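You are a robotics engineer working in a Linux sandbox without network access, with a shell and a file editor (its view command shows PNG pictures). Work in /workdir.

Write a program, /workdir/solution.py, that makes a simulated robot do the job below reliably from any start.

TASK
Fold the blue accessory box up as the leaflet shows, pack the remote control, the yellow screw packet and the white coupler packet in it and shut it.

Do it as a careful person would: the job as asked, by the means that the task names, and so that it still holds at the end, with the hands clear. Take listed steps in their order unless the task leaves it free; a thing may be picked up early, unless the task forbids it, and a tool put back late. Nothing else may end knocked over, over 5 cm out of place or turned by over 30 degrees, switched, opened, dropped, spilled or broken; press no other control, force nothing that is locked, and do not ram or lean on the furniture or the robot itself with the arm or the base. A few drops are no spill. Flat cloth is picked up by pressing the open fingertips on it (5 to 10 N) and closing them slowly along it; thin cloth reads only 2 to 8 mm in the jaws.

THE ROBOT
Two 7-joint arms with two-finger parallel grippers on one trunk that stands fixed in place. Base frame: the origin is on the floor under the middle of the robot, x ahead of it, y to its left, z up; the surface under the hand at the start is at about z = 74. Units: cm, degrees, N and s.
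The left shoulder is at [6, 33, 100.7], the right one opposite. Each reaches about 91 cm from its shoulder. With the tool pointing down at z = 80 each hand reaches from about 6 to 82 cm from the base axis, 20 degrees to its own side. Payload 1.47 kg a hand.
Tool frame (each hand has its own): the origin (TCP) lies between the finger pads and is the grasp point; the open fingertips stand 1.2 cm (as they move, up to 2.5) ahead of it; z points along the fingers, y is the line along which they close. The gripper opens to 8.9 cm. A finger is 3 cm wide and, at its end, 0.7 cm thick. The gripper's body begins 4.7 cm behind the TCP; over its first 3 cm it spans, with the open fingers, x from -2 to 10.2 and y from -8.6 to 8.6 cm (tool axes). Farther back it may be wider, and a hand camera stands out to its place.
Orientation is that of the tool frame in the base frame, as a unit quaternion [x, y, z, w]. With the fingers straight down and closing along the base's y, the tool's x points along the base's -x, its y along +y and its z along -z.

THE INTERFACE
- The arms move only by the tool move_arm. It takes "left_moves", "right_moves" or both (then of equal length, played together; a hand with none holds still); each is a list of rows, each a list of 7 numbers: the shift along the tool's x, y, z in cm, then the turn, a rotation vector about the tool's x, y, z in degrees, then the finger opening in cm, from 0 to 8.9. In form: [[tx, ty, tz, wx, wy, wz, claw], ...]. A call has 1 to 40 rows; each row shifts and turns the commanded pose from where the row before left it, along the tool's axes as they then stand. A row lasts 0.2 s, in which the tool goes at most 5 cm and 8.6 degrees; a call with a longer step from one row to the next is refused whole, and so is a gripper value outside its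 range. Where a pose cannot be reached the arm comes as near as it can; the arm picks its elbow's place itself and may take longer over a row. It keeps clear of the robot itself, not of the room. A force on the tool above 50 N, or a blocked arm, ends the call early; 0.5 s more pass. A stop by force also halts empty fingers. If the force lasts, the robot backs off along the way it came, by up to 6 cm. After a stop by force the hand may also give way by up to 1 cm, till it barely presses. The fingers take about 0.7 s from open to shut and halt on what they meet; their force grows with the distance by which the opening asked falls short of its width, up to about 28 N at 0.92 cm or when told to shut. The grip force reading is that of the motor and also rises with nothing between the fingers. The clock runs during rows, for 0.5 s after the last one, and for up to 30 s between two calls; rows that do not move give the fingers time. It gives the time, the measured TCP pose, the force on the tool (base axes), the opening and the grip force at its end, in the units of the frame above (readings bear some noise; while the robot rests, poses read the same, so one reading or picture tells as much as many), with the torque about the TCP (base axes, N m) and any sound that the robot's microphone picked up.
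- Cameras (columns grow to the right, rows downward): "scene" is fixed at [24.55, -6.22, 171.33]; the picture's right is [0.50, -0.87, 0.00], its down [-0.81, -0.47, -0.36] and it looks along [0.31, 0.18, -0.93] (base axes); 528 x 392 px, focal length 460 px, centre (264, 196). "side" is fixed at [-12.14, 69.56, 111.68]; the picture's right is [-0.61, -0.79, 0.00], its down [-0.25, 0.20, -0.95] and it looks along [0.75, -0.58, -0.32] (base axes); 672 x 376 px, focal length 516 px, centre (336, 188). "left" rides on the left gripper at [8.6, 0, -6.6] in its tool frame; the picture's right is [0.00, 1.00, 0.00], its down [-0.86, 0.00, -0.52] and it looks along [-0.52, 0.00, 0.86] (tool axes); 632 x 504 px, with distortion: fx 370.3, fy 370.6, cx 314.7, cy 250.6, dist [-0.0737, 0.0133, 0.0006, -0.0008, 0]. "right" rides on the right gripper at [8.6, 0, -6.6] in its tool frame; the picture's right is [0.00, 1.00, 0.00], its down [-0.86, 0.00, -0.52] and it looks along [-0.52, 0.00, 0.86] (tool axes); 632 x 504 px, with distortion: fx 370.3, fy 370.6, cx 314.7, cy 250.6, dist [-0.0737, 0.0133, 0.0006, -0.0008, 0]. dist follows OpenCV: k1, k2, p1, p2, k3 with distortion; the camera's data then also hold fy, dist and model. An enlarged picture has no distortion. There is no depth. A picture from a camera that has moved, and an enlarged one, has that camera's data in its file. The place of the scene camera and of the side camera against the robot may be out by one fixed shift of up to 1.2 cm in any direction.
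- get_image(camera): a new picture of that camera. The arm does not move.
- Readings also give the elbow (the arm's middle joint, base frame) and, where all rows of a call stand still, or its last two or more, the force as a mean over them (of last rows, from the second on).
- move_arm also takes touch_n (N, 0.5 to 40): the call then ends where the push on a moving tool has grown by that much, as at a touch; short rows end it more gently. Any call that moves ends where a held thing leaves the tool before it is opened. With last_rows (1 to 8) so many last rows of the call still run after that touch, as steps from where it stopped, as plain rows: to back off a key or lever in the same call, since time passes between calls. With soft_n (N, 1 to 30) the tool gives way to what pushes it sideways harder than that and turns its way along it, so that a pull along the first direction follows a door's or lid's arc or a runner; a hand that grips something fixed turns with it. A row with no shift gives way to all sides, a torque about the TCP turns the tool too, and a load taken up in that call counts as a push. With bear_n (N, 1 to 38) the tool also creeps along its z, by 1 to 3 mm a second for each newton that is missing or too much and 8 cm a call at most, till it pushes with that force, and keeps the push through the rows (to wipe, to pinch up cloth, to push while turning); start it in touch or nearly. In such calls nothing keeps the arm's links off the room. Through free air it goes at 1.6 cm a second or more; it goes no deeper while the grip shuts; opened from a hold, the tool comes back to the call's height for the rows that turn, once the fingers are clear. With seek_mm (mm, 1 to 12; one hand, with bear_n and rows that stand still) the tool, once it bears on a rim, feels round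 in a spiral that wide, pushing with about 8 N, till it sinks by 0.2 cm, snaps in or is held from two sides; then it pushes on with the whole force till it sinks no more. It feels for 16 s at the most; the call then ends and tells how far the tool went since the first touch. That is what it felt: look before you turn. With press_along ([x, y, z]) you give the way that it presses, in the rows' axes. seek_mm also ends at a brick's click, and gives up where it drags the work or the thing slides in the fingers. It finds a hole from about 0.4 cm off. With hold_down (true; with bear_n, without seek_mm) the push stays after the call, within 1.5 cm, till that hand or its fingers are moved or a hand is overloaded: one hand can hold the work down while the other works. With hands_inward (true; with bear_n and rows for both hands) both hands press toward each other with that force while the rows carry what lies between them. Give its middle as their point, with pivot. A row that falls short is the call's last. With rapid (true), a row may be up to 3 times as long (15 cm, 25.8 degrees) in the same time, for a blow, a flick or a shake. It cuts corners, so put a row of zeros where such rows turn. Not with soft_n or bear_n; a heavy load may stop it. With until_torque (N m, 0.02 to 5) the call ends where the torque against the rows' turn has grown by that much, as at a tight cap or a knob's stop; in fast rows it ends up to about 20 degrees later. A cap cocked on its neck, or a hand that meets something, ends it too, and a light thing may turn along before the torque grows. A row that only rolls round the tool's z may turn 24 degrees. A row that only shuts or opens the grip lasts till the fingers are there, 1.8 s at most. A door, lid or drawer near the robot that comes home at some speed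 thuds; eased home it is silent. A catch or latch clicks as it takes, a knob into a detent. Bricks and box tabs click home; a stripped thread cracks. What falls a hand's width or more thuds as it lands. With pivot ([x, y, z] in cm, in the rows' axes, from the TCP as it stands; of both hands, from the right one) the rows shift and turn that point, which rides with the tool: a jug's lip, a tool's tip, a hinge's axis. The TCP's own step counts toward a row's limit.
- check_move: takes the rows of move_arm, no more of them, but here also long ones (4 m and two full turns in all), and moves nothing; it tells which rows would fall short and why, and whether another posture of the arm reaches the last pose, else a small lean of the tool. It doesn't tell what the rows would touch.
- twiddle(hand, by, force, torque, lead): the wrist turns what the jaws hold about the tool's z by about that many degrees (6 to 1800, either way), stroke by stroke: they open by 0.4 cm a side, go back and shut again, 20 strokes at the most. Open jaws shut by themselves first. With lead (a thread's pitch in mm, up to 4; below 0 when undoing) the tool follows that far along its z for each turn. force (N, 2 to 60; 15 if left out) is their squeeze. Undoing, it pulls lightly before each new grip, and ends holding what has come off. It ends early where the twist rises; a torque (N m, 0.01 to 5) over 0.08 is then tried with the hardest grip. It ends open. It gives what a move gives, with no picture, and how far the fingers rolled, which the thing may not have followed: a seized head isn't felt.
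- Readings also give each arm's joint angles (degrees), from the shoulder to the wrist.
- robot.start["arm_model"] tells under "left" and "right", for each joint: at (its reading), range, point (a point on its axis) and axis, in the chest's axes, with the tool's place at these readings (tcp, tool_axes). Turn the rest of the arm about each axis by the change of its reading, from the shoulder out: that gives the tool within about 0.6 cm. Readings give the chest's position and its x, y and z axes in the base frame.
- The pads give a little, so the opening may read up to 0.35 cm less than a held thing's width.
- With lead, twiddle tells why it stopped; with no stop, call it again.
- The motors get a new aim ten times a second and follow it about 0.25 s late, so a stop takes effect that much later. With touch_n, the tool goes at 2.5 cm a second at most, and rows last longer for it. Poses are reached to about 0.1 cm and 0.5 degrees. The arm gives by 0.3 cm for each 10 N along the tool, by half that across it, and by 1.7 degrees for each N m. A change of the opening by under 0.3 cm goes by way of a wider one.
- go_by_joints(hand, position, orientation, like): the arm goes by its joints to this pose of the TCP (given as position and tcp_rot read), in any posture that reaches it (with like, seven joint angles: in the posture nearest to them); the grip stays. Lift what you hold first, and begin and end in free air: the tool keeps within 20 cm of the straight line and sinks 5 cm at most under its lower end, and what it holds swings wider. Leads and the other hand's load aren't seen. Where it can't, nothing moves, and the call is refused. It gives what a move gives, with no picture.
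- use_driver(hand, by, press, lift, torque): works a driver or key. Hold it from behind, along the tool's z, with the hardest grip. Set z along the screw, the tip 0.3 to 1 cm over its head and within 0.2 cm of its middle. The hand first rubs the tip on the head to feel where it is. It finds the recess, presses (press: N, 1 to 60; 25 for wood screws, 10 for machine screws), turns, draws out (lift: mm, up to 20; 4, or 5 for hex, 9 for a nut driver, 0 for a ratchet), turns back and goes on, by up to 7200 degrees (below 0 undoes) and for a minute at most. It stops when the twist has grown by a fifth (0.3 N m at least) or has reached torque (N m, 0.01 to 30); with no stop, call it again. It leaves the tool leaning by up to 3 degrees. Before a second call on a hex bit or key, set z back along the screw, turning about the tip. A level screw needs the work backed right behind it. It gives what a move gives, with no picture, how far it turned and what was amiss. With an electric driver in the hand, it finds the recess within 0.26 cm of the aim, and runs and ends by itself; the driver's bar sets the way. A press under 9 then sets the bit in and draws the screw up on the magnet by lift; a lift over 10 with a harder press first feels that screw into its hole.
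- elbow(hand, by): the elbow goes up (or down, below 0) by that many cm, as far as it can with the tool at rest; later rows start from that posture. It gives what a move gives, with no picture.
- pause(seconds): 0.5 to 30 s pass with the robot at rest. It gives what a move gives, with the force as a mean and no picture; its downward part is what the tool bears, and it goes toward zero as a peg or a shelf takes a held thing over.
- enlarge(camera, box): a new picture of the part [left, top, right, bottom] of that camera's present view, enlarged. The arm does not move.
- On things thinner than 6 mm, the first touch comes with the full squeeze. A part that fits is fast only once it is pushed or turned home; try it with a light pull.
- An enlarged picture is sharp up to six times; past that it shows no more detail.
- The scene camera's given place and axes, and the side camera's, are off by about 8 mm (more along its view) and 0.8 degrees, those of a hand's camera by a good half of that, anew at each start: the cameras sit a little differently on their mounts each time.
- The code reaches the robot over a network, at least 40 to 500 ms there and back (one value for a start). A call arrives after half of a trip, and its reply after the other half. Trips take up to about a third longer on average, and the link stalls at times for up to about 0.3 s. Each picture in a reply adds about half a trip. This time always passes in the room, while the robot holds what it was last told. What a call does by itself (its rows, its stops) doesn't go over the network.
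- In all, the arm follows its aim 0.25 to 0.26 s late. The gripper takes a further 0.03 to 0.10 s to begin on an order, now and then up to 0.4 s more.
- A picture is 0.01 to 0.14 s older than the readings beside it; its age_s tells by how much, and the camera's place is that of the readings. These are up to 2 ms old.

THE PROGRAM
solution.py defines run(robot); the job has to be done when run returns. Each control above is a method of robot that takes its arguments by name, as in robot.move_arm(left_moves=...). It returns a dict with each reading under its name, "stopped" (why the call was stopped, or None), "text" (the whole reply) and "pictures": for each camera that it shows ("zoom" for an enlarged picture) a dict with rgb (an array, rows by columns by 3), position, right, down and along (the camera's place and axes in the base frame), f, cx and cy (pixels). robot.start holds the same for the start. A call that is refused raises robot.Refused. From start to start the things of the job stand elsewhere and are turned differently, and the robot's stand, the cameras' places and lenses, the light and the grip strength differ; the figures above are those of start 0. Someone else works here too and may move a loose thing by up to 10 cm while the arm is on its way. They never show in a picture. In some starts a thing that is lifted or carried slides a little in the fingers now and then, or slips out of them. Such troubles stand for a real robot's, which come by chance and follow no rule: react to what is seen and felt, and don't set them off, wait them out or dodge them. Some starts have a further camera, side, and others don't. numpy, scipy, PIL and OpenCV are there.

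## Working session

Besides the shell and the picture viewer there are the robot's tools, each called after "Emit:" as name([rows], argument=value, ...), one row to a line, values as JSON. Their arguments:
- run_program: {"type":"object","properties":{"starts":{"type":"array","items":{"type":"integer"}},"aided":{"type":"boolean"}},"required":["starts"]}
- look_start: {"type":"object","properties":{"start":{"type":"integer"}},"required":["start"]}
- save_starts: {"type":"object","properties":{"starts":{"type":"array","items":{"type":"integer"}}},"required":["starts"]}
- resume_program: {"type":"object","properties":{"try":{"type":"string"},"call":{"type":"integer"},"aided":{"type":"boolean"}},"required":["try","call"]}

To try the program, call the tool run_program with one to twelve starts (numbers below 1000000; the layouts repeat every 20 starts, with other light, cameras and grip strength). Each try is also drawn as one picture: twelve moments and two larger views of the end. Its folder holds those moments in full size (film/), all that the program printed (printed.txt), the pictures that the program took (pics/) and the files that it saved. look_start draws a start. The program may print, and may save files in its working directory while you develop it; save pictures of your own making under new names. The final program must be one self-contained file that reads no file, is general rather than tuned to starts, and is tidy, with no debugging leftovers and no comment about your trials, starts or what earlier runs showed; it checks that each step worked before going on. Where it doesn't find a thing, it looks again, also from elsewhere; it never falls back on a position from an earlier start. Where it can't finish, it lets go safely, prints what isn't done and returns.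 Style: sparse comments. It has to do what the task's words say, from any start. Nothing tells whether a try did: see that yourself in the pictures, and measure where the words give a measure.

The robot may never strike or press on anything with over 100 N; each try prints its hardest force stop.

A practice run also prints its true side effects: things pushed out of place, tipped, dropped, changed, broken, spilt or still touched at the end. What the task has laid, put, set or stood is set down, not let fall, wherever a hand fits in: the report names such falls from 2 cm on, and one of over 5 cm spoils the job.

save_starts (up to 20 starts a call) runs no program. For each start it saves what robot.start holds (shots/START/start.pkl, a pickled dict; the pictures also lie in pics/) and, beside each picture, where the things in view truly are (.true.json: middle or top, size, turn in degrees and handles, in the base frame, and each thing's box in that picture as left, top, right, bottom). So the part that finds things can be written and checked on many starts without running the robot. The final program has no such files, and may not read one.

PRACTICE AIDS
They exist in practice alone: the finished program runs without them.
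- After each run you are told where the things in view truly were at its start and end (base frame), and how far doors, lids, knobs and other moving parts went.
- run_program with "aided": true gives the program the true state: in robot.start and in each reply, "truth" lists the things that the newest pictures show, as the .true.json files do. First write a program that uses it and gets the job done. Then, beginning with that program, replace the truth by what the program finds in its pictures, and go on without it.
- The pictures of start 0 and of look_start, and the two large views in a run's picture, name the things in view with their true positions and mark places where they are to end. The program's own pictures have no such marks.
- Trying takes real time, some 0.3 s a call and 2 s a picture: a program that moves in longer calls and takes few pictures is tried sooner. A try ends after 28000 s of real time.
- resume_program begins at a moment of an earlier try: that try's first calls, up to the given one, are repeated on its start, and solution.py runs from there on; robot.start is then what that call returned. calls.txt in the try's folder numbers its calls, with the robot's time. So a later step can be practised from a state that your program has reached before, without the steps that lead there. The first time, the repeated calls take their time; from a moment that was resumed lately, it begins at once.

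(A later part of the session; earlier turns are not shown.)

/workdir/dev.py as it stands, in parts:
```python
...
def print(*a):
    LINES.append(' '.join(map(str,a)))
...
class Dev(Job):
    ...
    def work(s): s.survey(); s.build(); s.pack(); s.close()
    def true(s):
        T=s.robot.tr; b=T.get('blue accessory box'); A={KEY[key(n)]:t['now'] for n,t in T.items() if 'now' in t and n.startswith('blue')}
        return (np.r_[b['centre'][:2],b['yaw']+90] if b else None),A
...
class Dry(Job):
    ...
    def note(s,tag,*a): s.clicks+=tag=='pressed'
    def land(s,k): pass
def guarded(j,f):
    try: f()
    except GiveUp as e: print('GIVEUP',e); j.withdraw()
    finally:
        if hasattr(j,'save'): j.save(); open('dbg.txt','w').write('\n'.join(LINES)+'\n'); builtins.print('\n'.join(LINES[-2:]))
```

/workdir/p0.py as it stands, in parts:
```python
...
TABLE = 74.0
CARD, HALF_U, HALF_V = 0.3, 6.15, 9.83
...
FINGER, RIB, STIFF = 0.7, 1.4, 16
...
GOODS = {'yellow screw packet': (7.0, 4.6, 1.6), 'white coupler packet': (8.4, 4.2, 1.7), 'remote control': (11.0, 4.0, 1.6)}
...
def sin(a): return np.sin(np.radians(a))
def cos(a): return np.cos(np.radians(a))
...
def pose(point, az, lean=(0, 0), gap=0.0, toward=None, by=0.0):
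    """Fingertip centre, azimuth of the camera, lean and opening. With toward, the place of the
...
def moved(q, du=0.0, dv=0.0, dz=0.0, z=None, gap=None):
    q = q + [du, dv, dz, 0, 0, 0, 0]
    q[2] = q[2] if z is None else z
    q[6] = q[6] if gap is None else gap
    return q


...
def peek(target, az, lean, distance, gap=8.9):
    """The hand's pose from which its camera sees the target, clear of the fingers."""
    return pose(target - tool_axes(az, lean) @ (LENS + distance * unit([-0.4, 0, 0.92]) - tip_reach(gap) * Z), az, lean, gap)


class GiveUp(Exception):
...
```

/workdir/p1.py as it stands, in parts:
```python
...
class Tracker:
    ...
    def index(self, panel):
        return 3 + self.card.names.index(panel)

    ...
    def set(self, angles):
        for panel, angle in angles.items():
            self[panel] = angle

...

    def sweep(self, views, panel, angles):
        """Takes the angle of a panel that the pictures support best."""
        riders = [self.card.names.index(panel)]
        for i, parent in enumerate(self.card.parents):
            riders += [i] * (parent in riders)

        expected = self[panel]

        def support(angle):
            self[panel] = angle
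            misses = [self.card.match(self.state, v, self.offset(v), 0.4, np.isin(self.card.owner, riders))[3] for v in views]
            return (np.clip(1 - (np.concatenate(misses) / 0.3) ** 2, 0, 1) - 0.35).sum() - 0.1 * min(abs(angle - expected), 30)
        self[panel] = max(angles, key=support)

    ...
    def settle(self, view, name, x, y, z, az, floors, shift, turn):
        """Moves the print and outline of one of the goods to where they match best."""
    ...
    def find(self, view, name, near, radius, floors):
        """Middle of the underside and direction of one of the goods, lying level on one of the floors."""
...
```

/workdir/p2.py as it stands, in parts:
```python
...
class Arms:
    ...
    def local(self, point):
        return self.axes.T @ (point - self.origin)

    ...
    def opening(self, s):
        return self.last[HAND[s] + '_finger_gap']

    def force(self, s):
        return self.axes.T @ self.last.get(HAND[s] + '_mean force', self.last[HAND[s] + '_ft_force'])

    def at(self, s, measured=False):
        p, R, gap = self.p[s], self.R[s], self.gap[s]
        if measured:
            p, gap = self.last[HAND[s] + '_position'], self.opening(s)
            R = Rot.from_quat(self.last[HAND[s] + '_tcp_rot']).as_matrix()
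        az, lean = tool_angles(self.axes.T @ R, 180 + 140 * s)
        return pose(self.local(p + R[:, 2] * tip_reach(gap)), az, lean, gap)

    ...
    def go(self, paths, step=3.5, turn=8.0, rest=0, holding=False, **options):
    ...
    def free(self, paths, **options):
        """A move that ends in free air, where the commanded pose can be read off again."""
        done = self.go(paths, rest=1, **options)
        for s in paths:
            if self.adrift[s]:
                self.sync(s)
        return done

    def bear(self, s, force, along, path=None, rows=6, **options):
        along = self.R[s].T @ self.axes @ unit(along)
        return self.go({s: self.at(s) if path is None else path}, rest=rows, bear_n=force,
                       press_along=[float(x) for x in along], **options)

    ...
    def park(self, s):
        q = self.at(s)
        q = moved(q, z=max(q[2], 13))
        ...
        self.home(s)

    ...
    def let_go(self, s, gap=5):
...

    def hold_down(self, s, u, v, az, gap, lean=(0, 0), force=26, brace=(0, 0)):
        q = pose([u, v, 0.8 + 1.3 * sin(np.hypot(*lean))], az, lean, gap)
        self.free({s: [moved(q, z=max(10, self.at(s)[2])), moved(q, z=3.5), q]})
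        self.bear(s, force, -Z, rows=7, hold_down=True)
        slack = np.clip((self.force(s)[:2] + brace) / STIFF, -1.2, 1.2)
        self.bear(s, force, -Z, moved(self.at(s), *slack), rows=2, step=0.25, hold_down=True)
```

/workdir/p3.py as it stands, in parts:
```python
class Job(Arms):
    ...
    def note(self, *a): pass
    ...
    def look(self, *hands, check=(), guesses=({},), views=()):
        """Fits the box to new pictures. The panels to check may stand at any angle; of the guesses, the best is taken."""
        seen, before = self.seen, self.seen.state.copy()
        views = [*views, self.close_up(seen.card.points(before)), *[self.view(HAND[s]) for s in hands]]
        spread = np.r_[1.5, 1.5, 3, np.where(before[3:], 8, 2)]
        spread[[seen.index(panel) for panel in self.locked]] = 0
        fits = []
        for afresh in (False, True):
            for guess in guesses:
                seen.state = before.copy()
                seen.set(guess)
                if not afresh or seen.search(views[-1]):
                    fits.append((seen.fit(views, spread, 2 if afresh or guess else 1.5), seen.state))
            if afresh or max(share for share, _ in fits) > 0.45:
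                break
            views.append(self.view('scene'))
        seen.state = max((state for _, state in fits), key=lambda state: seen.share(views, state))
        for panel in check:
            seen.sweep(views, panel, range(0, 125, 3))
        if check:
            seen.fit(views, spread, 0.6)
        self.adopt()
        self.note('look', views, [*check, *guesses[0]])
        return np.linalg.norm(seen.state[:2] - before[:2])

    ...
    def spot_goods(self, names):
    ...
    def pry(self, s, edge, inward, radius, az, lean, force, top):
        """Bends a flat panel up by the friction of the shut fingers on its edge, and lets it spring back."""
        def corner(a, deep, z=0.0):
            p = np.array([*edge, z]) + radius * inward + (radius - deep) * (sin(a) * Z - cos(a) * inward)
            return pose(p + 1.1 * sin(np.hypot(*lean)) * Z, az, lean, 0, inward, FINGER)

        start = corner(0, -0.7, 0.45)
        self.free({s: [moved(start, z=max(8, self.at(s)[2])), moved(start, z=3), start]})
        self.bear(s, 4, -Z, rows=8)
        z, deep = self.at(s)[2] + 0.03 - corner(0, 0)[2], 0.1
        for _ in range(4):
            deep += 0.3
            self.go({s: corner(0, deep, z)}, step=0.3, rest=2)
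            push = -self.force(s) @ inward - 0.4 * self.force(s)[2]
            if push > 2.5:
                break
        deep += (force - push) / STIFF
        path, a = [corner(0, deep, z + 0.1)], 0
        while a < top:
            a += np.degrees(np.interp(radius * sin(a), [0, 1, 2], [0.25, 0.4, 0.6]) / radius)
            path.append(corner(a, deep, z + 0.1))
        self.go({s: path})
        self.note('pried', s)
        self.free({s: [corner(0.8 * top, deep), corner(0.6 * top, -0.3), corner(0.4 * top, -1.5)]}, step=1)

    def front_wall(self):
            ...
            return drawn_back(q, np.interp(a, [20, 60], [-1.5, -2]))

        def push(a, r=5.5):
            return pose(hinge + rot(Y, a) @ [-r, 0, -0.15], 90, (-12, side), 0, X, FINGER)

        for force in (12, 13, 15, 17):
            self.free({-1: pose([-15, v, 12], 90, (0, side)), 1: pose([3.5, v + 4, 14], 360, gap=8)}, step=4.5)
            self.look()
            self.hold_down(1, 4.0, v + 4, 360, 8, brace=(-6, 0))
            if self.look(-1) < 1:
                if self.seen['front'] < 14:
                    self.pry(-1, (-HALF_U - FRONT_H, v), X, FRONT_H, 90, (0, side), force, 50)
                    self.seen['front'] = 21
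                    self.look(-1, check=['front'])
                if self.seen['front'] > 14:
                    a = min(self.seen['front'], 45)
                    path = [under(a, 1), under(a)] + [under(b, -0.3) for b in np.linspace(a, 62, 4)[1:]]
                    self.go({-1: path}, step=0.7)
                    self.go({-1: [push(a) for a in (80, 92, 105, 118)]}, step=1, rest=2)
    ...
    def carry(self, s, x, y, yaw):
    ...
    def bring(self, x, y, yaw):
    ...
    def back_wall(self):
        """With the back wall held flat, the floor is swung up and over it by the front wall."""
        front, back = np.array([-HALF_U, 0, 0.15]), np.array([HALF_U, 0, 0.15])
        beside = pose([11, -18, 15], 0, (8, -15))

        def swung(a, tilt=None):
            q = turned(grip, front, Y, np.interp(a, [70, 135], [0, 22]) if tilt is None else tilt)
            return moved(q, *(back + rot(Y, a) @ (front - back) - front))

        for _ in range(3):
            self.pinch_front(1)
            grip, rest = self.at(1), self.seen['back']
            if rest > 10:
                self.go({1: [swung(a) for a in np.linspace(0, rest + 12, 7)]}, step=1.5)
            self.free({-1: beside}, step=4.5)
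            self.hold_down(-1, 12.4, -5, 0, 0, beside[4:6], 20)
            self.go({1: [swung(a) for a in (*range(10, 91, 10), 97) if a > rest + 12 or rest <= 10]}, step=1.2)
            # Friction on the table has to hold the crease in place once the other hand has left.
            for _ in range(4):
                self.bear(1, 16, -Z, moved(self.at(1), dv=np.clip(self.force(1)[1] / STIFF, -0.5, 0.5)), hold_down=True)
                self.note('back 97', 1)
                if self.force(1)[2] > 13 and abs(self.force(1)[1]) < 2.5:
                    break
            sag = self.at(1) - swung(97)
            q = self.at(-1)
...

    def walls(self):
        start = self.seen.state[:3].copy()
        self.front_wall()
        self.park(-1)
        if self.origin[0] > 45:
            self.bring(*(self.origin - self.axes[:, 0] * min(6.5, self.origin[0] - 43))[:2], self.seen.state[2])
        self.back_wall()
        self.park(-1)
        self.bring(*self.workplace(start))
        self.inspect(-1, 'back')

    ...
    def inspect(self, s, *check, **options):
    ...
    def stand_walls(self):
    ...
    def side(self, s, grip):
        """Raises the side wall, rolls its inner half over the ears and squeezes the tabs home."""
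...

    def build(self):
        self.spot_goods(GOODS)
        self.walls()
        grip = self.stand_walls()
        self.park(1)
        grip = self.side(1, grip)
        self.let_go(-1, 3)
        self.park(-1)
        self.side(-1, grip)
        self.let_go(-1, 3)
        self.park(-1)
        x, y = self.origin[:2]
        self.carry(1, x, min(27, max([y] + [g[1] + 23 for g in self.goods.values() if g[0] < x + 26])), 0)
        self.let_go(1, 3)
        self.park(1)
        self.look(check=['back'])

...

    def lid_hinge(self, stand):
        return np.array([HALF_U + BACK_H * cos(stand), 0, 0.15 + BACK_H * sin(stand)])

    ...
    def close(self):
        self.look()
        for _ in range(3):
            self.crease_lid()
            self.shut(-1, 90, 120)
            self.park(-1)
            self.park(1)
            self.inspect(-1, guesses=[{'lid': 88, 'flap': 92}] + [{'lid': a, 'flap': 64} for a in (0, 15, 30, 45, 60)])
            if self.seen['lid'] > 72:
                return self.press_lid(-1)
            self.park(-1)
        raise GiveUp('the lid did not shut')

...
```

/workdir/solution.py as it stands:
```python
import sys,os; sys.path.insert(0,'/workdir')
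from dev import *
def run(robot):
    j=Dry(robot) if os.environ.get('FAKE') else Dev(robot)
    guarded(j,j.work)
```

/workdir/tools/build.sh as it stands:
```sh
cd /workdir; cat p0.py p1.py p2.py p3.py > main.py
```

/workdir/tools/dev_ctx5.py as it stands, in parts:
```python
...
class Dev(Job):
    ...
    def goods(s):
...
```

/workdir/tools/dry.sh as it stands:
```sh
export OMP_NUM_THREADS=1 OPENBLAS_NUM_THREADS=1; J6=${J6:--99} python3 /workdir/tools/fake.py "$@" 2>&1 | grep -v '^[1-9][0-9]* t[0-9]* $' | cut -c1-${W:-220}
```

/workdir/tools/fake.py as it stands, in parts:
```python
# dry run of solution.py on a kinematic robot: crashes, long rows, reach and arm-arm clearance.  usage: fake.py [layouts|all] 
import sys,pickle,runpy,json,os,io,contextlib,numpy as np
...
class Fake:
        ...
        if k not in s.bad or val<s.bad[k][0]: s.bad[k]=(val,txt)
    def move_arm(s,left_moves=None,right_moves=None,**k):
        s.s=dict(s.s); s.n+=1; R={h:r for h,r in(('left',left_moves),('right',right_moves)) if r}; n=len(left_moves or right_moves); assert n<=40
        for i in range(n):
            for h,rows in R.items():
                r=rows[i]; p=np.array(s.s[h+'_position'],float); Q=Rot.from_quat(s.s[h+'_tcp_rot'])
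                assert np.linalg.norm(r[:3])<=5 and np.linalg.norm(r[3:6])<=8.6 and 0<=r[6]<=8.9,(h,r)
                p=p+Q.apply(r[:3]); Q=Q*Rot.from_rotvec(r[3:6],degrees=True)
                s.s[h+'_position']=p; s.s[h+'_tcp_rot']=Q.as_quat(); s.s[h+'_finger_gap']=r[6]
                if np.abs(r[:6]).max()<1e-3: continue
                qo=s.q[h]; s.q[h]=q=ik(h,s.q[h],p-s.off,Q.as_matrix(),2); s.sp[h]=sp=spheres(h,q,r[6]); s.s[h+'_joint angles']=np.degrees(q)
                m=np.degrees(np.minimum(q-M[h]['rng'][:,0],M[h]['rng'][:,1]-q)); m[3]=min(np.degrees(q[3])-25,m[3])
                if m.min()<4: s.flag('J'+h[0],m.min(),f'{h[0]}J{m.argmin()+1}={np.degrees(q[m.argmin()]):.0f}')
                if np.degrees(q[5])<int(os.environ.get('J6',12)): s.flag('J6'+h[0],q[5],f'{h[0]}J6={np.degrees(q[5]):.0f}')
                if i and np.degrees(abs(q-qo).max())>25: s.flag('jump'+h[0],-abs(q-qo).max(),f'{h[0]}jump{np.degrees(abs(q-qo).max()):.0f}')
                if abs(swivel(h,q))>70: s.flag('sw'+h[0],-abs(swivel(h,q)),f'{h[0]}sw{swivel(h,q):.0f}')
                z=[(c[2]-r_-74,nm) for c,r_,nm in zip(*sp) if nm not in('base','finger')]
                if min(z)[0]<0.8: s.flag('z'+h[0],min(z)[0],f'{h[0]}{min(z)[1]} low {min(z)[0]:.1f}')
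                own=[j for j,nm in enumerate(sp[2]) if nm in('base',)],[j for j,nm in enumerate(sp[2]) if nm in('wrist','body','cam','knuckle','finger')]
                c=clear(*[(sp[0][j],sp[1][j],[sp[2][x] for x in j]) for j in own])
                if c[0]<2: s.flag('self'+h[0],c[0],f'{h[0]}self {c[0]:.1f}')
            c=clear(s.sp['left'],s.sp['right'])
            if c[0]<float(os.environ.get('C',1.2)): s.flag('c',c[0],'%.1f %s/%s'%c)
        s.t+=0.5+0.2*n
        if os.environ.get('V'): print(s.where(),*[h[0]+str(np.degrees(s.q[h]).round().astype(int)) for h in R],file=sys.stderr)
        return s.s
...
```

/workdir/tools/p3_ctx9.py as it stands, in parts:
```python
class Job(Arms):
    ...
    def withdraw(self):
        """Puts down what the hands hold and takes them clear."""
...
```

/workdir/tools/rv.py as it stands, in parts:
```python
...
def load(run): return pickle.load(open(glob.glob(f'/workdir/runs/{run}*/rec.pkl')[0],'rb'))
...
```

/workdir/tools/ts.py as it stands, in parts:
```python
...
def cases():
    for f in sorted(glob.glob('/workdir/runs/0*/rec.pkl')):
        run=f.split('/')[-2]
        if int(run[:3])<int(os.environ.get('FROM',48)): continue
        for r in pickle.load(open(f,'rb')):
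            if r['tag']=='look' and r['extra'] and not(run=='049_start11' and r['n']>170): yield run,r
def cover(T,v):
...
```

```bash
cd /workdir
python - <<'E'
import re
def sub(f,a,b):
    s=open(f).read(); assert s.count(a)==1,(f,a,s.count(a)); open(f,'w').write(s.replace(a,b))
def block(f,start,end,b):
    s=open(f).read(); i=s.index(start); j=s.index(end,i); open(f,'w').write(s[:i]+b+s[j:])
sub('p1.py','''    def sweep(self, views, panel, angles):''','''    def sweep(self, views, panel):''')
sub('p1.py','''- 0.35).sum() - 0.1 * min(abs(angle - expected), 30)
        self[panel] = max(angles, key=support)''','''- 0.3).sum() - 0.1 * min(abs(angle - expected), 30)
        self[panel] = max([expected, *range(-24 * ('wing' in panel), 125, 1 if panel == 'back' else 3)], key=support)''')
sub('p3.py','seen.sweep(views, panel, range(0, 125, 3))','seen.sweep(views, panel)')
block('p2.py','    def hold_down(','        self.bear(s, force, -Z, rows=7','''    def hold_down(self, s, u, v, az, gap, lean=(0, 0), force=26, brace=(0, 0)):
        q = pose([u, v, 0.8 + 1.3 * sin(np.hypot(*lean))], az, lean, gap)
        if not self.free({s: [moved(q, z=max(10, self.at(s)[2])), moved(q, z=3.5), q]}):
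            return False
''')
sub('p2.py','''rows=2, step=0.25, hold_down=True)
''','''rows=2, step=0.25, hold_down=True)
        return self.force(s)[2] > force / 2
''')
sub('p3.py','''        start = corner(0, -0.7, 0.45)
''','''        start = corner(0, -0.6, 0.45)
''')
sub('p3.py','''        self.bear(s, 4, -Z, rows=8)
        z, deep = self.at(s)[2] + 0.03 - corner(0, 0)[2], 0.1
''','''        # At the table's very edge the fingers find nothing under them.
        clear = self.go({s: moved(start, dz=-0.7)}, step=0.1, rest=1, touch_n=3)
        z, deep = 0.13 if clear else self.at(s)[2] + 0.03 - corner(0, 0)[2], 0.1
        self.go({s: corner(0, -0.6, z)})
        self.note('table', s)
''')
sub('p3.py','''            self.hold_down(1, 4.0, v + 4, 360, 8, brace=(-6, 0))
            if self.look(-1) < 1:
''','''            if self.hold_down(1, 4.0, v + 4, 360, 8, brace=(-6, 0)) and self.look(-1) < 1:
''')
sub('p3.py','beside = pose([11, -18, 15], 0, (8, -15))','beside = pose([11, -18, 15], 0, (4, -22))')
sub('p3.py','''            self.hold_down(-1, 12.4, -5, 0, 0, beside[4:6], 20)
''','''            if not self.hold_down(-1, 12.4, -6.5, 0, 0, beside[4:6], 20):
                raise GiveUp('the back wall could not be held down')
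''')
block('p3.py','    def walls(self):','        self.back_wall()','''    def walls(self, start):
        self.front_wall()
        self.park(-1)
        near = self.origin - self.axes[:, 0] * np.clip(self.origin[0] - 41, 0, 6.5)
        near -= self.axes[:, 1] * np.clip(np.linalg.norm((near + self.axes @ [12.4, -6.5, 0])[:2] - SHOULDER) - 71, 0, 4)
        if np.linalg.norm(near - self.origin) > 1:
            self.bring(*near[:2], self.seen.state[2])
''')
sub('p0.py',"LENS =","SHOULDER = np.array([6, -33])\nLENS =")
block('p3.py','    def build(self):','    def lid_hinge','''    def berth(self, names):
        """How far left the box has to stand to leave the right hand room over these goods."""
        return max([0] + [y + 23 for x, y, _, _ in map(self.goods.get, set(names) & set(self.goods)) if x < self.origin[0] + 26])

    def build(self):
        start = self.seen.state[:3].copy()
        self.spot_goods(GOODS)
        self.walls(start)
        grip = self.stand_walls()
        self.park(1)
        self.side(1, grip)
        self.let_go(-1, 3)
        self.park(-1)
        self.carry(1, self.origin[0], min(27, max(self.origin[1], start[1] + 1.5, self.berth(GOODS))), 0)
        self.side(-1, self.at(1))
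        self.let_go(-1, 3)
        self.park(-1)
        self.let_go(1, 3)
        self.park(1)
        self.look(check=['back'])

    def shift_box(self, y):
        self.bring(self.origin[0], y, 0)
        self.let_go(1)
        self.park(1)
        self.look()

    def inside(self, point):
        return (abs(self.local(point[:3])[:2]) < [HALF_U, HALF_V]).all()

    def grip_for(self, name):
        centre, width = self.local(self.goods[name][:3]), GOODS[name][1]
        az = (self.goods[name][3] - self.seen.state[2] + 50) % 180 - 50
        away = (centre - self.local([*SHOULDER, 0]))[:2]
        along, across = np.array([cos(az), sin(az)]), np.array([-sin(az), cos(az)])
        bank = np.clip(2.2 * (np.linalg.norm(away - 12 * along) - 67), 0, 15) * np.sign(away @ across)
        room = 2
        if self.inside(self.goods[name]):
            centre[0], bank, room = min(centre[0], 0.4), 0, 1.2
        hold = (0.7 if 'remote' in name else 0.35) + 1.5 * sin(25)
        return pose(centre + (hold + width / 2 * sin(abs(bank))) * Z, az, -25 * along - bank * across, width + room), hold

    def route(self, goal, z=14):
        """The right hand's way to a place, round the lid's wing if that stands between."""
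        ends = [moved(self.at(-1), z=z), moved(goal, z=z)]
        via = [moved(q, dv=min(0, -26 - q[1])) for q in ends]
        return ends[:1] + via * int((ends[0][0] > 4) != (goal[0] > 4)) + ends[1:] + [goal]

    def search_for(self, name):
        self.park(-1)
        self.spot_goods([name])
        for spot in ((60, 2), (60, -20), (42, -8), (74, -10)):
            if name not in self.goods:
                self.free({-1: peek(self.local([*spot, TABLE]), 0, (-20, 0), 34)}, step=4.5)
                place = self.seen.find(self.view('right'), name, spot, 18, [TABLE + 1, TABLE])
                self.goods.update({} if place is None else {name: place})
        if name not in self.goods:
            raise GiveUp(f'the {name} was not found')

    def pick(self, name):
        """Returns the height of the fingertips over the gripped thing's underside, and which way round it lies."""
        width = GOODS[name][1]
        for _ in range(4):
            if name not in self.goods:
                self.search_for(name)
            if min(self.berth([name]), 37) > self.origin[1] + 2 and not self.inside(self.goods[name]):
                self.park(-1)
                self.shift_box(min(self.berth([name]), 37))
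            self.free({-1: self.route(moved(self.grip_for(name)[0], z=10.5, gap=8.9))}, step=4.5)
            view, before = self.view('right'), self.goods.pop(name)
            place = self.seen.find(view, name, before, 13, sorted({before[2], TABLE + 1, TABLE})[::-1])
            self.note('found', [view], (name, place))
            if place is not None:
                self.goods[name] = place
            if place is not None and np.linalg.norm((place - before)[:2]) < 2.5:
                grip, hold = self.grip_for(name)
                self.free({-1: moved(grip, z=9)})
                early = 0 if self.go({-1: [moved(grip, dz=2.5), grip]}, step=0.5, touch_n=12) else self.at(-1)[2] + 0.15 - grip[2]
                if early < 0.9:
                    grip = moved(grip, dz=early)
                    self.go({-1: moved(grip, gap=width - 1)}, rest=3)
                    self.note('gripped', -1)
                    if self.holds(width):
                        return hold + early, 180 * round((place[3] - self.seen.state[2] - grip[3]) / 180)
                    self.free({-1: grip})
        return None

    def slid(self, view, name, hold, flip):
        """How far along the box's depth the held thing's middle lies from the fingertips."""
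        tip, az = self.at(-1)[:3] - hold * Z, self.seen.state[2] + flip
        starts = [self.origin + self.axes @ (tip + du * X) for du in np.arange(-3, 3.1, 1.2)]
        floors = starts[0][2] + np.array([-0.3, 0.1])
        place = np.array(max(self.seen.settle(view, name, *p, az, floors, 0.6, 3) for p in starts)[1:])
        self.note('held', [view], (name, place, starts[0]))
        return self.local(place[:3])[0] - tip[0]

    def fetch(self, name):
        """Carries the held thing low over the table to the box, and up to the height of its rim."""
        width, back = GOODS[name][1], max(0, self.origin[1] - 27)
        if self.inside(self.goods[name]):
            return self.go({-1: moved(self.at(-1), z=11)}, holding=True)
        beside = pose([-3, -26 - back, 6], 0, (-25, 0), width - 1)
        if not self.go({-1: self.route(beside, 6)}, holding=True):
            return False
        if back > 1:
            self.shift_box(27)
        return self.go({-1: [moved(beside, dv=back + 5, z=11.5), pose([-2, -4, 11.5], 0, (-25, 0), width - 1)]}, holding=True)

    def lower(self, name, s):
        """Takes one of the goods down to the box's floor, along its depth and close to the back wall."""
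        width, held = GOODS[name][1], self.pick(name)
        if not (held and self.fetch(name)):
            return False
        spot = pose([0.35 if s else 0.6, 2.4 * s, CARD + held[0]], 0, (-25, 0), width - 1)
        for attempt in range(4):
            if not (self.holds(width) and self.go({-1: moved(spot, du=-0.5, z=10.5)}, holding=True)):
                return False
            view = self.view('right')
            self.look(views=[view])
            goal = moved(spot, du=np.clip(-self.slid(view, name, *held), -3, 1.5) + 0.3 * attempt)
            self.go({-1: moved(goal, z=10)}, holding=True)
            self.go({-1: [moved(goal, dz=0.5), moved(goal, du=0.3 * (s == 0), dz=0.3), moved(goal, du=0.3 * (s == 0), dz=-0.4)]},
                    step=0.4, touch_n=6, holding=True)
            self.note('down', -1)
            if self.at(-1)[2] < spot[2] + 3.8:
                return self.holds(width)
        raise GiveUp(f'the {name} does not go into the box')

    def release(self, name, s):
        """Packets on the floor are pushed aside to make room in the middle."""
        width, q = GOODS[name][1], self.at(-1)
        loose = moved(q, dz=0.1, gap=width + 0.6)
        self.free({-1: [loose, moved(loose, dz=2.7)]}, step=1)
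        if s and q[2] < 2.6:
            start = pose([0.35, q[1] - s * (width / 2 + FINGER + 0.6), 1.4], 0, (-25, 0))
            end = pose([0.35, s * (7.7 - width - FINGER), 1.4], 0, (-25, 0))
            self.free({-1: moved(start, z=4)}, step=1.5)
            if self.go({-1: start}, step=0.5, touch_n=6):
                self.free({-1: [end, moved(end, dv=-0.5 * s)]}, step=1.5)

    def holds(self, width):
        return abs(self.opening(-1) - width) < 0.6

    def packed(self, name):
        """Looks for one of the goods in the box."""
        self.free({-1: self.route(pose([-3, -2, 13], 0, (-25, 0), 8.9))})
        view = self.view('right')
        place = self.seen.find(view, name, self.origin, 9, [TABLE + CARD, TABLE + CARD + 1.6])
        self.note('stowed', [view], (name, place))
        self.goods.pop(name, None)
        if place is not None and self.inside(place):
            self.goods[name] = place
        return name in self.goods

    def pack(self):
        self.spot_goods(GOODS)
        for name, s in zip(GOODS, (1, -1, 0)):
            for attempt in range(5):
                if self.lower(name, s):
                    self.release(name, s)
                    break
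                # What has slipped into the box is laid down anew if the fingers fit round it.
                if self.packed(name):
                    grip = self.grip_for(name)[0]
                    if attempt > 1 or abs(grip[1]) > 3.3 or abs(grip[3]) > 20:
                        break
            else:
                raise GiveUp(f'the {name} did not get into the box')
        self.park(-1)

''')
sub('p3.py',"away = (centre - self.local([*SHOULDER, 0]))[:2]","away = (centre - self.local([*SHOULDER, TABLE]))[:2]")
sub('p3.py','''            self.inspect(-1, guesses=[{'lid': 88, 'flap': 92}] + [{'lid': a, 'flap': 64} for a in (0, 15, 30, 45, 60)])
            if self.seen['lid'] > 72:
''','''            self.inspect(-1, 'left wing', 'right wing', guesses=[{'lid': 88, 'flap': 92}] + [{'lid': a, 'flap': 64} for a in (0, 15, 30, 45, 60)])
            if self.seen['lid'] > 72:
''')
E
grep -n "round_wing" p3.py; sh tools/build.sh; time sh tools/dry.sh all
```

```text
0 t102 
real	0m11.102s
user	0m19.583s
sys	0m0.403s
```

```bash
cd /workdir && python - <<'E'
s=open('dev.py').read()
s=s.replace("    def land(s,k): pass\n","    def land(s,k): pass\n    def hold_down(s,*a,**k): super().hold_down(*a,**k); return True\n")
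s=s.replace("except GiveUp as e: print('GIVEUP',e); j.withdraw()","except GiveUp as e: print('GIVEUP',e); isinstance(j,Dry) and builtins.print('GIVEUP',e,file=sys.stderr); j.withdraw()")
open('dev.py','w').write(s)
E
time sh tools/dry.sh all
```

```text
0 t620 
1 t632 fetch:1042 rJ1=175; fetch:1046 rJ1=175; lower:1055 rJ1=175; lower:1060 rJ1=175; lower:1061 rJ1=175; lower:1061 rsw81; release:1072 rJ1=175; release:1072 rsw83; park:505 rJ1=175; park:505 rsw100
2 t621 side:913 ljump25; pick:1008 rjump30; fetch:1046 rJ1=175; lower:1055 rJ1=175; lower:1060 rJ1=175; lower:1061 rJ1=175; release:1072 rJ1=175; release:1076 rJ1=175; release:1077 rJ1=175; release:1077 rsw73; release:10
3 t633 pick:1008 rjump31; fetch:1046 rjump40; fetch:1046 rJ1=175; lower:1055 rJ1=175; lower:1060 rJ1=175; lower:1061 rJ1=175; lower:1061 rsw86; release:1072 rJ1=175; release:1072 rsw87; release:1076 rJ1=175; release:1076
4 t617 pick:1008 rjump26
8 t626 front_wall:657 0.9 wrist/wrist
9 t628 fetch:1042 rjump27; pick:1008 rjump30; fetch:1046 rjump27; fetch:1042 rJ1=175; fetch:1046 rJ1=175; lower:1055 rJ1=175; lower:1060 rJ1=175; lower:1061 rJ1=175; lower:1061 rsw72; release:1072 rJ1=175; release:1072 r
10 t620 pick:1008 rjump63
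12 t622 front_wall:657 1.0 wrist/wrist
13 t620 fetch:1046 rJ1=175; lower:1055 rJ1=175; lower:1060 rJ1=175; lower:1061 rJ1=175; release:1072 rJ1=175; release:1076 rJ1=175; release:1077 rJ1=175; release:1077 rsw73; release:1078 rJ1=175; release:1078 rsw73; pick
14 t621 side:913 ljump25; pick:1008 rjump34
15 t634 front_wall:657 1.1 wrist/wrist
16 t621 pick:1008 rjump57; fetch:1042 rJ1=175; fetch:1046 rJ1=175; lower:1055 rJ1=175; lower:1060 rJ1=175; lower:1061 rJ1=175; lower:1061 rsw82; release:1072 rJ1=175; release:1072 rsw84; release:1076 rJ1=175; release:107
17 t632 fetch:1046 rJ1=175; lower:1055 rJ1=175; lower:1060 rJ1=175; lower:1061 rJ1=175; lower:1061 rsw81; release:1072 rJ1=175; release:1072 rsw83; release:1076 rJ1=175; release:1076 rsw77; release:1077 rJ1=175; release:
real	0m49.565s
user	1m37.369s
sys	0m0.219s
```

```bash
cd /workdir && python - <<'E'
def sub(f,a,b):
    s=open(f).read(); assert s.count(a)==1,(f,a,s.count(a)); open(f,'w').write(s.replace(a,b))
sub('p3.py','''                raise GiveUp(f'the {name} did not get into the box')
        self.park(-1)
''','''                raise GiveUp(f'the {name} did not get into the box')
            self.park(-1)
''')
E
sh tools/build.sh; W=330 sh tools/dry.sh all;  V=1 sh tools/dry.sh 1 | grep -E "^(pick|fetch|lower|park)" | uniq | awk 'NR%3==0' | tail -60 | head -40
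```

```text
0 t634 
1 t645 park:505 rjump27
2 t634 side:913 ljump25; park:505 rJ1=175; park:505 rjump50
3 t645 park:505 rjump31; park:505 rJ1=174
8 t641 front_wall:657 0.9 wrist/wrist
9 t641 fetch:1042 rjump27; park:505 rjump27
12 t637 front_wall:657 1.0 wrist/wrist
13 t633 park:505 rJ1=175; park:505 rjump40
14 t634 side:913 ljump25
15 t647 front_wall:657 1.1 wrist/wrist; park:505 rjump45; park:505 rJ1=172
16 t635 park:505 rjump35; park:505 rJ1=173
17 t644 park:505 rjump25
park:505 r[ 27 -29 -18 130  -9  77   9]
park:505 l[ 36 -40 -43 128 -26  83   4]
park:505 r[ 71 -46 -47 128 -32  87  36]
pick:1016 r[  10   36    4   89   27   56 -101]
fetch:1042 r[ 76  -3 -39 152 -60  19  91]
lower:1060 r[ 82  33 -25  98 -14  40  72]
pick:1008 r[  15   22    0  110   33   50 -106]
pick:1020 r[  17   30   -2  110   39   44 -113]
lower:1055 r[ 72  24 -15 109 -26  37  78]
park:505 r[ 69 -44 -46 129 -30  86  35]
pick:1017 r[  10   55    5   69   26   54 -101]
fetch:1046 r[ 99  24 -43 115 -10  35  68]
lower:1061 r[ 92  45 -37 104   6  27  61]
park:505 l[ -5 -27 -14 130  -6  76 -18]
park:505 r[  6 -27  -1 131   0  76   7]
park:505 l[  9 -29 -25 130 -12  78 -12]
```

```bash
cd /workdir && python - <<'E'
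def sub(f,a,b):
    s=open(f).read(); assert s.count(a)==1,(f,a,s.count(a)); open(f,'w').write(s.replace(a,b))
sub('p3.py',"beside = pose([-3, -26 - back, 6], 0, (-25, 0), width - 1)","beside = pose([3, -25 - back, 6], 0, (-25, 0), width - 1)")
sub('p3.py',"[moved(beside, dv=back + 5, z=11.5), pose([-2, -4, 11.5], 0, (-25, 0), width - 1)]","[pose([-1.5, v, 11], 0, (-25, 0), width - 1) for v in (-20, -4)]")
sub('p3.py',"via = [moved(q, dv=min(0, -26 - q[1])) for q in ends]","via = [moved(q, dv=min(0, -25 - q[1])) for q in ends]")
E
sh tools/build.sh; W=330 sh tools/dry.sh all;  for n in 2 13; do V=1 sh tools/dry.sh $n | grep -E "^(pick|fetch|lower|release|park)" | grep -A14 -m1 "^pick" | awk 'NR%2==1'; done;  V=1 sh tools/dry.sh 2 | grep -E "^(lower)" | awk 'NR%3==0'
```

```text
0 t633 
1 t645 park:505 rJ1=175; fetch:1046 rjump27; fetch:1046 rJ1=175; lower:1055 rJ1=175; lower:1060 rJ1=175; lower:1061 rJ1=175; lower:1061 rsw75; release:1072 rJ1=175; release:1072 rsw77; release:1076 rJ1=175; release:1076 rsw79; release:1077 rJ1=175; release:1077 rsw83; release:1078 rJ1=175; release:1078 rsw84; park:505 rsw102
2 t633 side:913 ljump25; park:505 rjump34; park:505 rJ1=175
3 t645 park:505 rJ1=174
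8 t640 front_wall:657 0.9 wrist/wrist
12 t636 front_wall:657 1.0 wrist/wrist
13 t633 park:505 rjump30; park:505 rJ1=175
14 t634 side:913 ljump25
15 t647 front_wall:657 1.1 wrist/wrist; park:505 rjump26
16 t634 park:505 rjump34
17 t644 fetch:1046 rjump42; park:505 rjump26; park:505 rJ1=174
pick:1008 r[ 12  21   1 119 -18  17  28]
pick:1017 r[ 20  31  -8 120 -14   5  27]
fetch:1042 r[ 68   4 -39 147 -50  12  76]
lower:1055 r[ 79  27 -23 106 -19  38  74]
lower:1061 r[ 83  40 -27 107 -12  26  73]
release:1076 r[ 86  32 -32 115 -13  25  71]
release:1078 r[ 86  40 -31 108  -7  25  70]
pick:1008 r[  7  19  -1 122  -6  14  10]
pick:1008 r[ 11  21   0 118 -17  17  27]
pick:1017 r[ 19  31  -8 119 -13   6  26]
fetch:1042 r[ 69   4 -40 147 -50  12  76]
lower:1055 r[ 80  27 -23 106 -18  38  74]
lower:1061 r[ 83  40 -28 107 -11  26  73]
release:1076 r[ 87  32 -32 115 -12  25  70]
release:1078 r[ 87  40 -31 108  -7  25  69]
pick:1008 r[  6  20  -2 121  -6  14  10]
lower:1061 r[ 83  40 -27 107 -12  26  73]
lower:1061 r[ 95  39 -40 117   5  19  59]
lower:1061 r[ 75  35 -20 111 -24  25  80]
```

```bash
cd /workdir && python - <<'E'
import pickle,numpy as np
for run in('049_start13','049_start1'):
    L=pickle.load(open(f'runs/{run}/log.pkl','rb'))
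    print(run,[(e[3],np.round(e[2]['right_joint angles'][:3]).astype(int).tolist()) for e in L[1:] if 'right_moves' in e[1] and 170<e[3]<240][::3])
def sub(f,a,b):
    s=open(f).read(); assert s.count(a)==1,(f,a,s.count(a)); open(f,'w').write(s.replace(a,b))
sub('p3.py',"beside = pose([3, -25 - back, 6], 0, (-25, 0), width - 1)","beside = pose([-3, -26 - back, 6], 0, (-25, 0), width - 1)")
sub('p3.py',"via = [moved(q, dv=min(0, -25 - q[1])) for q in ends]","via = [moved(q, dv=min(0, -26 - q[1])) if q[0] > 4 else pose([-3, -26, z], 0, (-25, 0), q[6]) for q in ends]")
sub('p3.py','''                raise GiveUp(f'the {name} did not get into the box')
            self.park(-1)
''','''                raise GiveUp(f'the {name} did not get into the box')
        self.park(-1)
''')
E
sh tools/build.sh; W=200 sh tools/dry.sh all
```

```text
049_start13 [(179, [-11, 24, 23]), (183, [-5, 32, 14]), (188, [18, 39, 53]), (191, [22, 46, 45]), (196, [-10, 28, 12]), (199, [-4, -21, 37]), (205, [-14, 6, 25]), (209, [0, 20, 7]), (213, [0, -27, 4]), (219, [0, 20, 7]), (222, [7, 28, 59]), (229, [-2, 16, 10]), (232, [2, 20, 5]), (237, [-10, 10, 31])]
049_start1 [(172, [-1, 42, 19]), (175, [16, 35, 56]), (180, [22, 46, 46]), (183, [8, 26, 58]), (188, [4, 31, 12]), (191, [6, 31, 59]), (196, [12, 38, 52]), (200, [-24, 79, 81]), (204, [-24, 83, 77]), (209, [-77, -32, 131]), (212, [-67, -25, 123]), (226, [13, 15, 15]), (229, [11, -23, 9]), (232, [14, 21, 14]), (239, [4, 2, 36])]
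0 t621 pick:1008 rjump30
1 t633 fetch:1046 rJ1=175; lower:1055 rJ1=175; lower:1060 rJ1=175; lower:1061 rJ1=175; lower:1061 rsw83; release:1072 rJ1=175; release:1072 rsw84; release:1076 rJ1=175; release:1076 rsw79; release:107
2 t622 side:913 ljump25
3 t634 fetch:1042 rJ1=173; fetch:1046 rJ1=175; lower:1055 rJ1=175; lower:1060 rJ1=175; lower:1061 rJ1=175; lower:1061 rsw86; release:1072 rJ1=175; release:1072 rsw87; release:1076 rJ1=175; release:107
4 t618 fetch:1046 rjump28; pick:1008 rJ1=175; pick:1008 rjump42; fetch:1046 rJ1=175; lower:1055 rJ1=175; lower:1060 rJ1=175; lower:1061 rJ1=175; lower:1061 rsw79; release:1072 rJ1=175; release:1072 rs
5 t624 pick:1008 rjump28; pick:1008 rJ1=172; pick:1016 rJ1=172; pick:1017 rJ1=175; pick:1020 rJ1=175; fetch:1042 rJ1=173; fetch:1046 rJ1=175; lower:1055 rJ1=175; lower:1060 rJ1=175; lower:1061 rJ1=175
6 t630 pick:1008 rjump27; pick:1008 rJ1=175; pick:1016 rJ1=175; pick:1017 rJ1=175; pick:1017 rsw72; pick:1020 rJ1=175; pick:1020 rsw73; fetch:1042 rJ1=175; fetch:1042 rsw75; fetch:1046 rJ1=175; lower:
7 t625 pick:1008 rjump39; pick:1008 rJ1=173; pick:1016 rJ1=173; pick:1017 rJ1=175; pick:1020 rJ1=174; fetch:1042 rJ1=173; fetch:1046 rJ1=175; lower:1055 rJ1=175; lower:1060 rJ1=175; lower:1061 rJ1=175
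8 t627 front_wall:657 0.9 wrist/wrist; pick:1008 rjump36; pick:1008 rJ1=175; pick:1016 rJ1=175; pick:1017 rJ1=175; pick:1020 rJ1=175; fetch:1042 rJ1=174; fetch:1046 rJ1=175; lower:1055 rJ1=175; lower:
9 t629 fetch:1042 rjump26; fetch:1046 rJ1=175; lower:1055 rJ1=175; lower:1060 rJ1=175; lower:1061 rJ1=175; release:1072 rJ1=175; release:1076 rJ1=175; release:1077 rJ1=175; release:1077 rsw73; release
10 t621 fetch:1046 rjump27; fetch:1046 rJ1=175; lower:1055 rJ1=175; lower:1060 rJ1=175; lower:1061 rJ1=175; lower:1061 rsw85; release:1072 rJ1=175; release:1072 rsw86; park:505 rJ1=175; park:505 rsw10
12 t623 front_wall:657 1.0 wrist/wrist; pick:1008 rjump53
14 t622 side:913 ljump25
15 t635 front_wall:657 1.1 wrist/wrist
16 t622 pick:1008 rjump26
17 t633 fetch:1046 rJ1=175; lower:1055 rJ1=175; lower:1060 rJ1=175; lower:1061 rJ1=175; lower:1061 rsw81; release:1072 rJ1=175; release:1072 rsw83; release:1076 rJ1=175; release:1076 rsw77; release:10
19 t625 pick:1008 rjump29
```

```bash
cd /workdir && python - <<'E'
def sub(f,a,b):
    s=open(f).read(); assert s.count(a)==1,(f,a,s.count(a)); open(f,'w').write(s.replace(a,b))
def block(f,start,end,b):
    s=open(f).read(); i=s.index(start); j=s.index(end,i); open(f,'w').write(s[:i]+b+s[j:])
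block('p3.py','    def fetch(','    def lower(','''    def fetch(self, name):
        """Carries the held thing over the box, which is first brought back into reach if it was moved aside."""
        over, back = pose([-0.65, 0, 13], 0, (-25, 0), self.gap[-1]), self.origin[1] - 27
        if back > 1 and self.go({-1: self.route(moved(over, dv=-26 - back))}, holding=True):
            self.shift_box(27)
        return self.go({-1: self.route(over)}, holding=True)

''')
block('p3.py','    def route(','    def search_for(','''    def route(self, goal):
        """The right hand's way to a place, round the lid's wing if that stands between."""
        ends = [moved(self.at(-1), z=14), moved(goal, z=14)]
        via = [moved(q, dv=min(0, -26 - q[1])) if q[0] > 4 else pose([-3, -26, 14], 0, (-25, 0), q[6]) for q in ends]
        return ends[:1] + via * int((ends[0][0] > 4) != (goal[0] > 4)) + ends[1:] + [goal]

''')
E
sh tools/build.sh; W=200 sh tools/dry.sh all; cp p3.py /tmp/p3_nopark.py; python - <<'E'
def sub(f,a,b):
    s=open(f).read(); assert s.count(a)==1,(f,a,s.count(a)); open(f,'w').write(s.replace(a,b))
sub('/workdir/p3.py','''                raise GiveUp(f'the {name} did not get into the box')
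        self.park(-1)
''','''                raise GiveUp(f'the {name} did not get into the box')
            self.park(-1)
''')
E
sh tools/build.sh; echo; W=200 sh tools/dry.sh all
```

```text
0 t620 park:505 rjump38; park:505 rJ1=174
2 t621 side:913 ljump25
5 t623 park:505 rjump71; park:505 rJ1=175
6 t629 park:505 rjump27
7 t624 park:505 rJ1=175; park:505 rjump39
8 t626 front_wall:657 0.9 wrist/wrist; park:505 rjump29; park:505 rJ1=172
11 t623 park:505 rjump38
12 t623 front_wall:657 1.0 wrist/wrist; park:505 rjump87
14 t621 side:913 ljump25
15 t634 front_wall:657 1.1 wrist/wrist
16 t621 park:505 rJ1=175; park:505 rjump60
18 t622 park:505 rjump36
19 t624 park:505 rjump38

0 t635 
2 t635 side:913 ljump25
8 t643 front_wall:657 0.9 wrist/wrist
12 t638 front_wall:657 1.0 wrist/wrist
14 t636 side:913 ljump25
15 t650 front_wall:657 1.1 wrist/wrist
```

```bash
cd /workdir && python - <<'E'
def sub(f,a,b):
    s=open(f).read(); assert s.count(a)==1,(f,a,s.count(a)); open(f,'w').write(s.replace(a,b))
sub('p3.py','''            if self.seen['lid'] > 72:
                return''','''            if self.seen['lid'] > 72:
                if min(self.seen['left wing'], self.seen['right wing']) < 45:
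                    raise GiveUp('a wing of the lid stayed outside')
                return''')
sub('dev.py','''    def true(s):''','''    drops={}
    def pack(s):
        y0=s.rec[0]['state'][:2]
        s.drop=next((dict(d) for k,d in s.drops.items() if np.linalg.norm(y0-k)<0.8),{}); super().pack()
    def fetch(s,name):
        v=s.drop.pop(name[:3],None)
        if v is None: return super().fetch(name)
        q=pose([-2.2 if v<-10 else -0.6,v,13],0,(-25,0),s.gap[-1]); s.go({-1:s.route(q)},holding=True); s.go({-1:moved(q,gap=7)},rest=4); print('TEST DROP',name,v); return False
    def true(s):''')
open('solution.py','w').write('''import sys,os; sys.path.insert(0,'/workdir')
from dev import *
def run(robot):
    Dev.drops={(42.2,22.9):{'yel':-16},(46,14.9):{'whi':-2},(40.3,14.9):{'rem':-14},(44,15.1):{'yel':-6}}
    j=Dry(robot) if os.environ.get('FAKE') else Dev(robot)
    guarded(j,j.work)
''')
E
sh tools/build.sh; sh tools/dry.sh 0 6
```

```text
0 t635 
```

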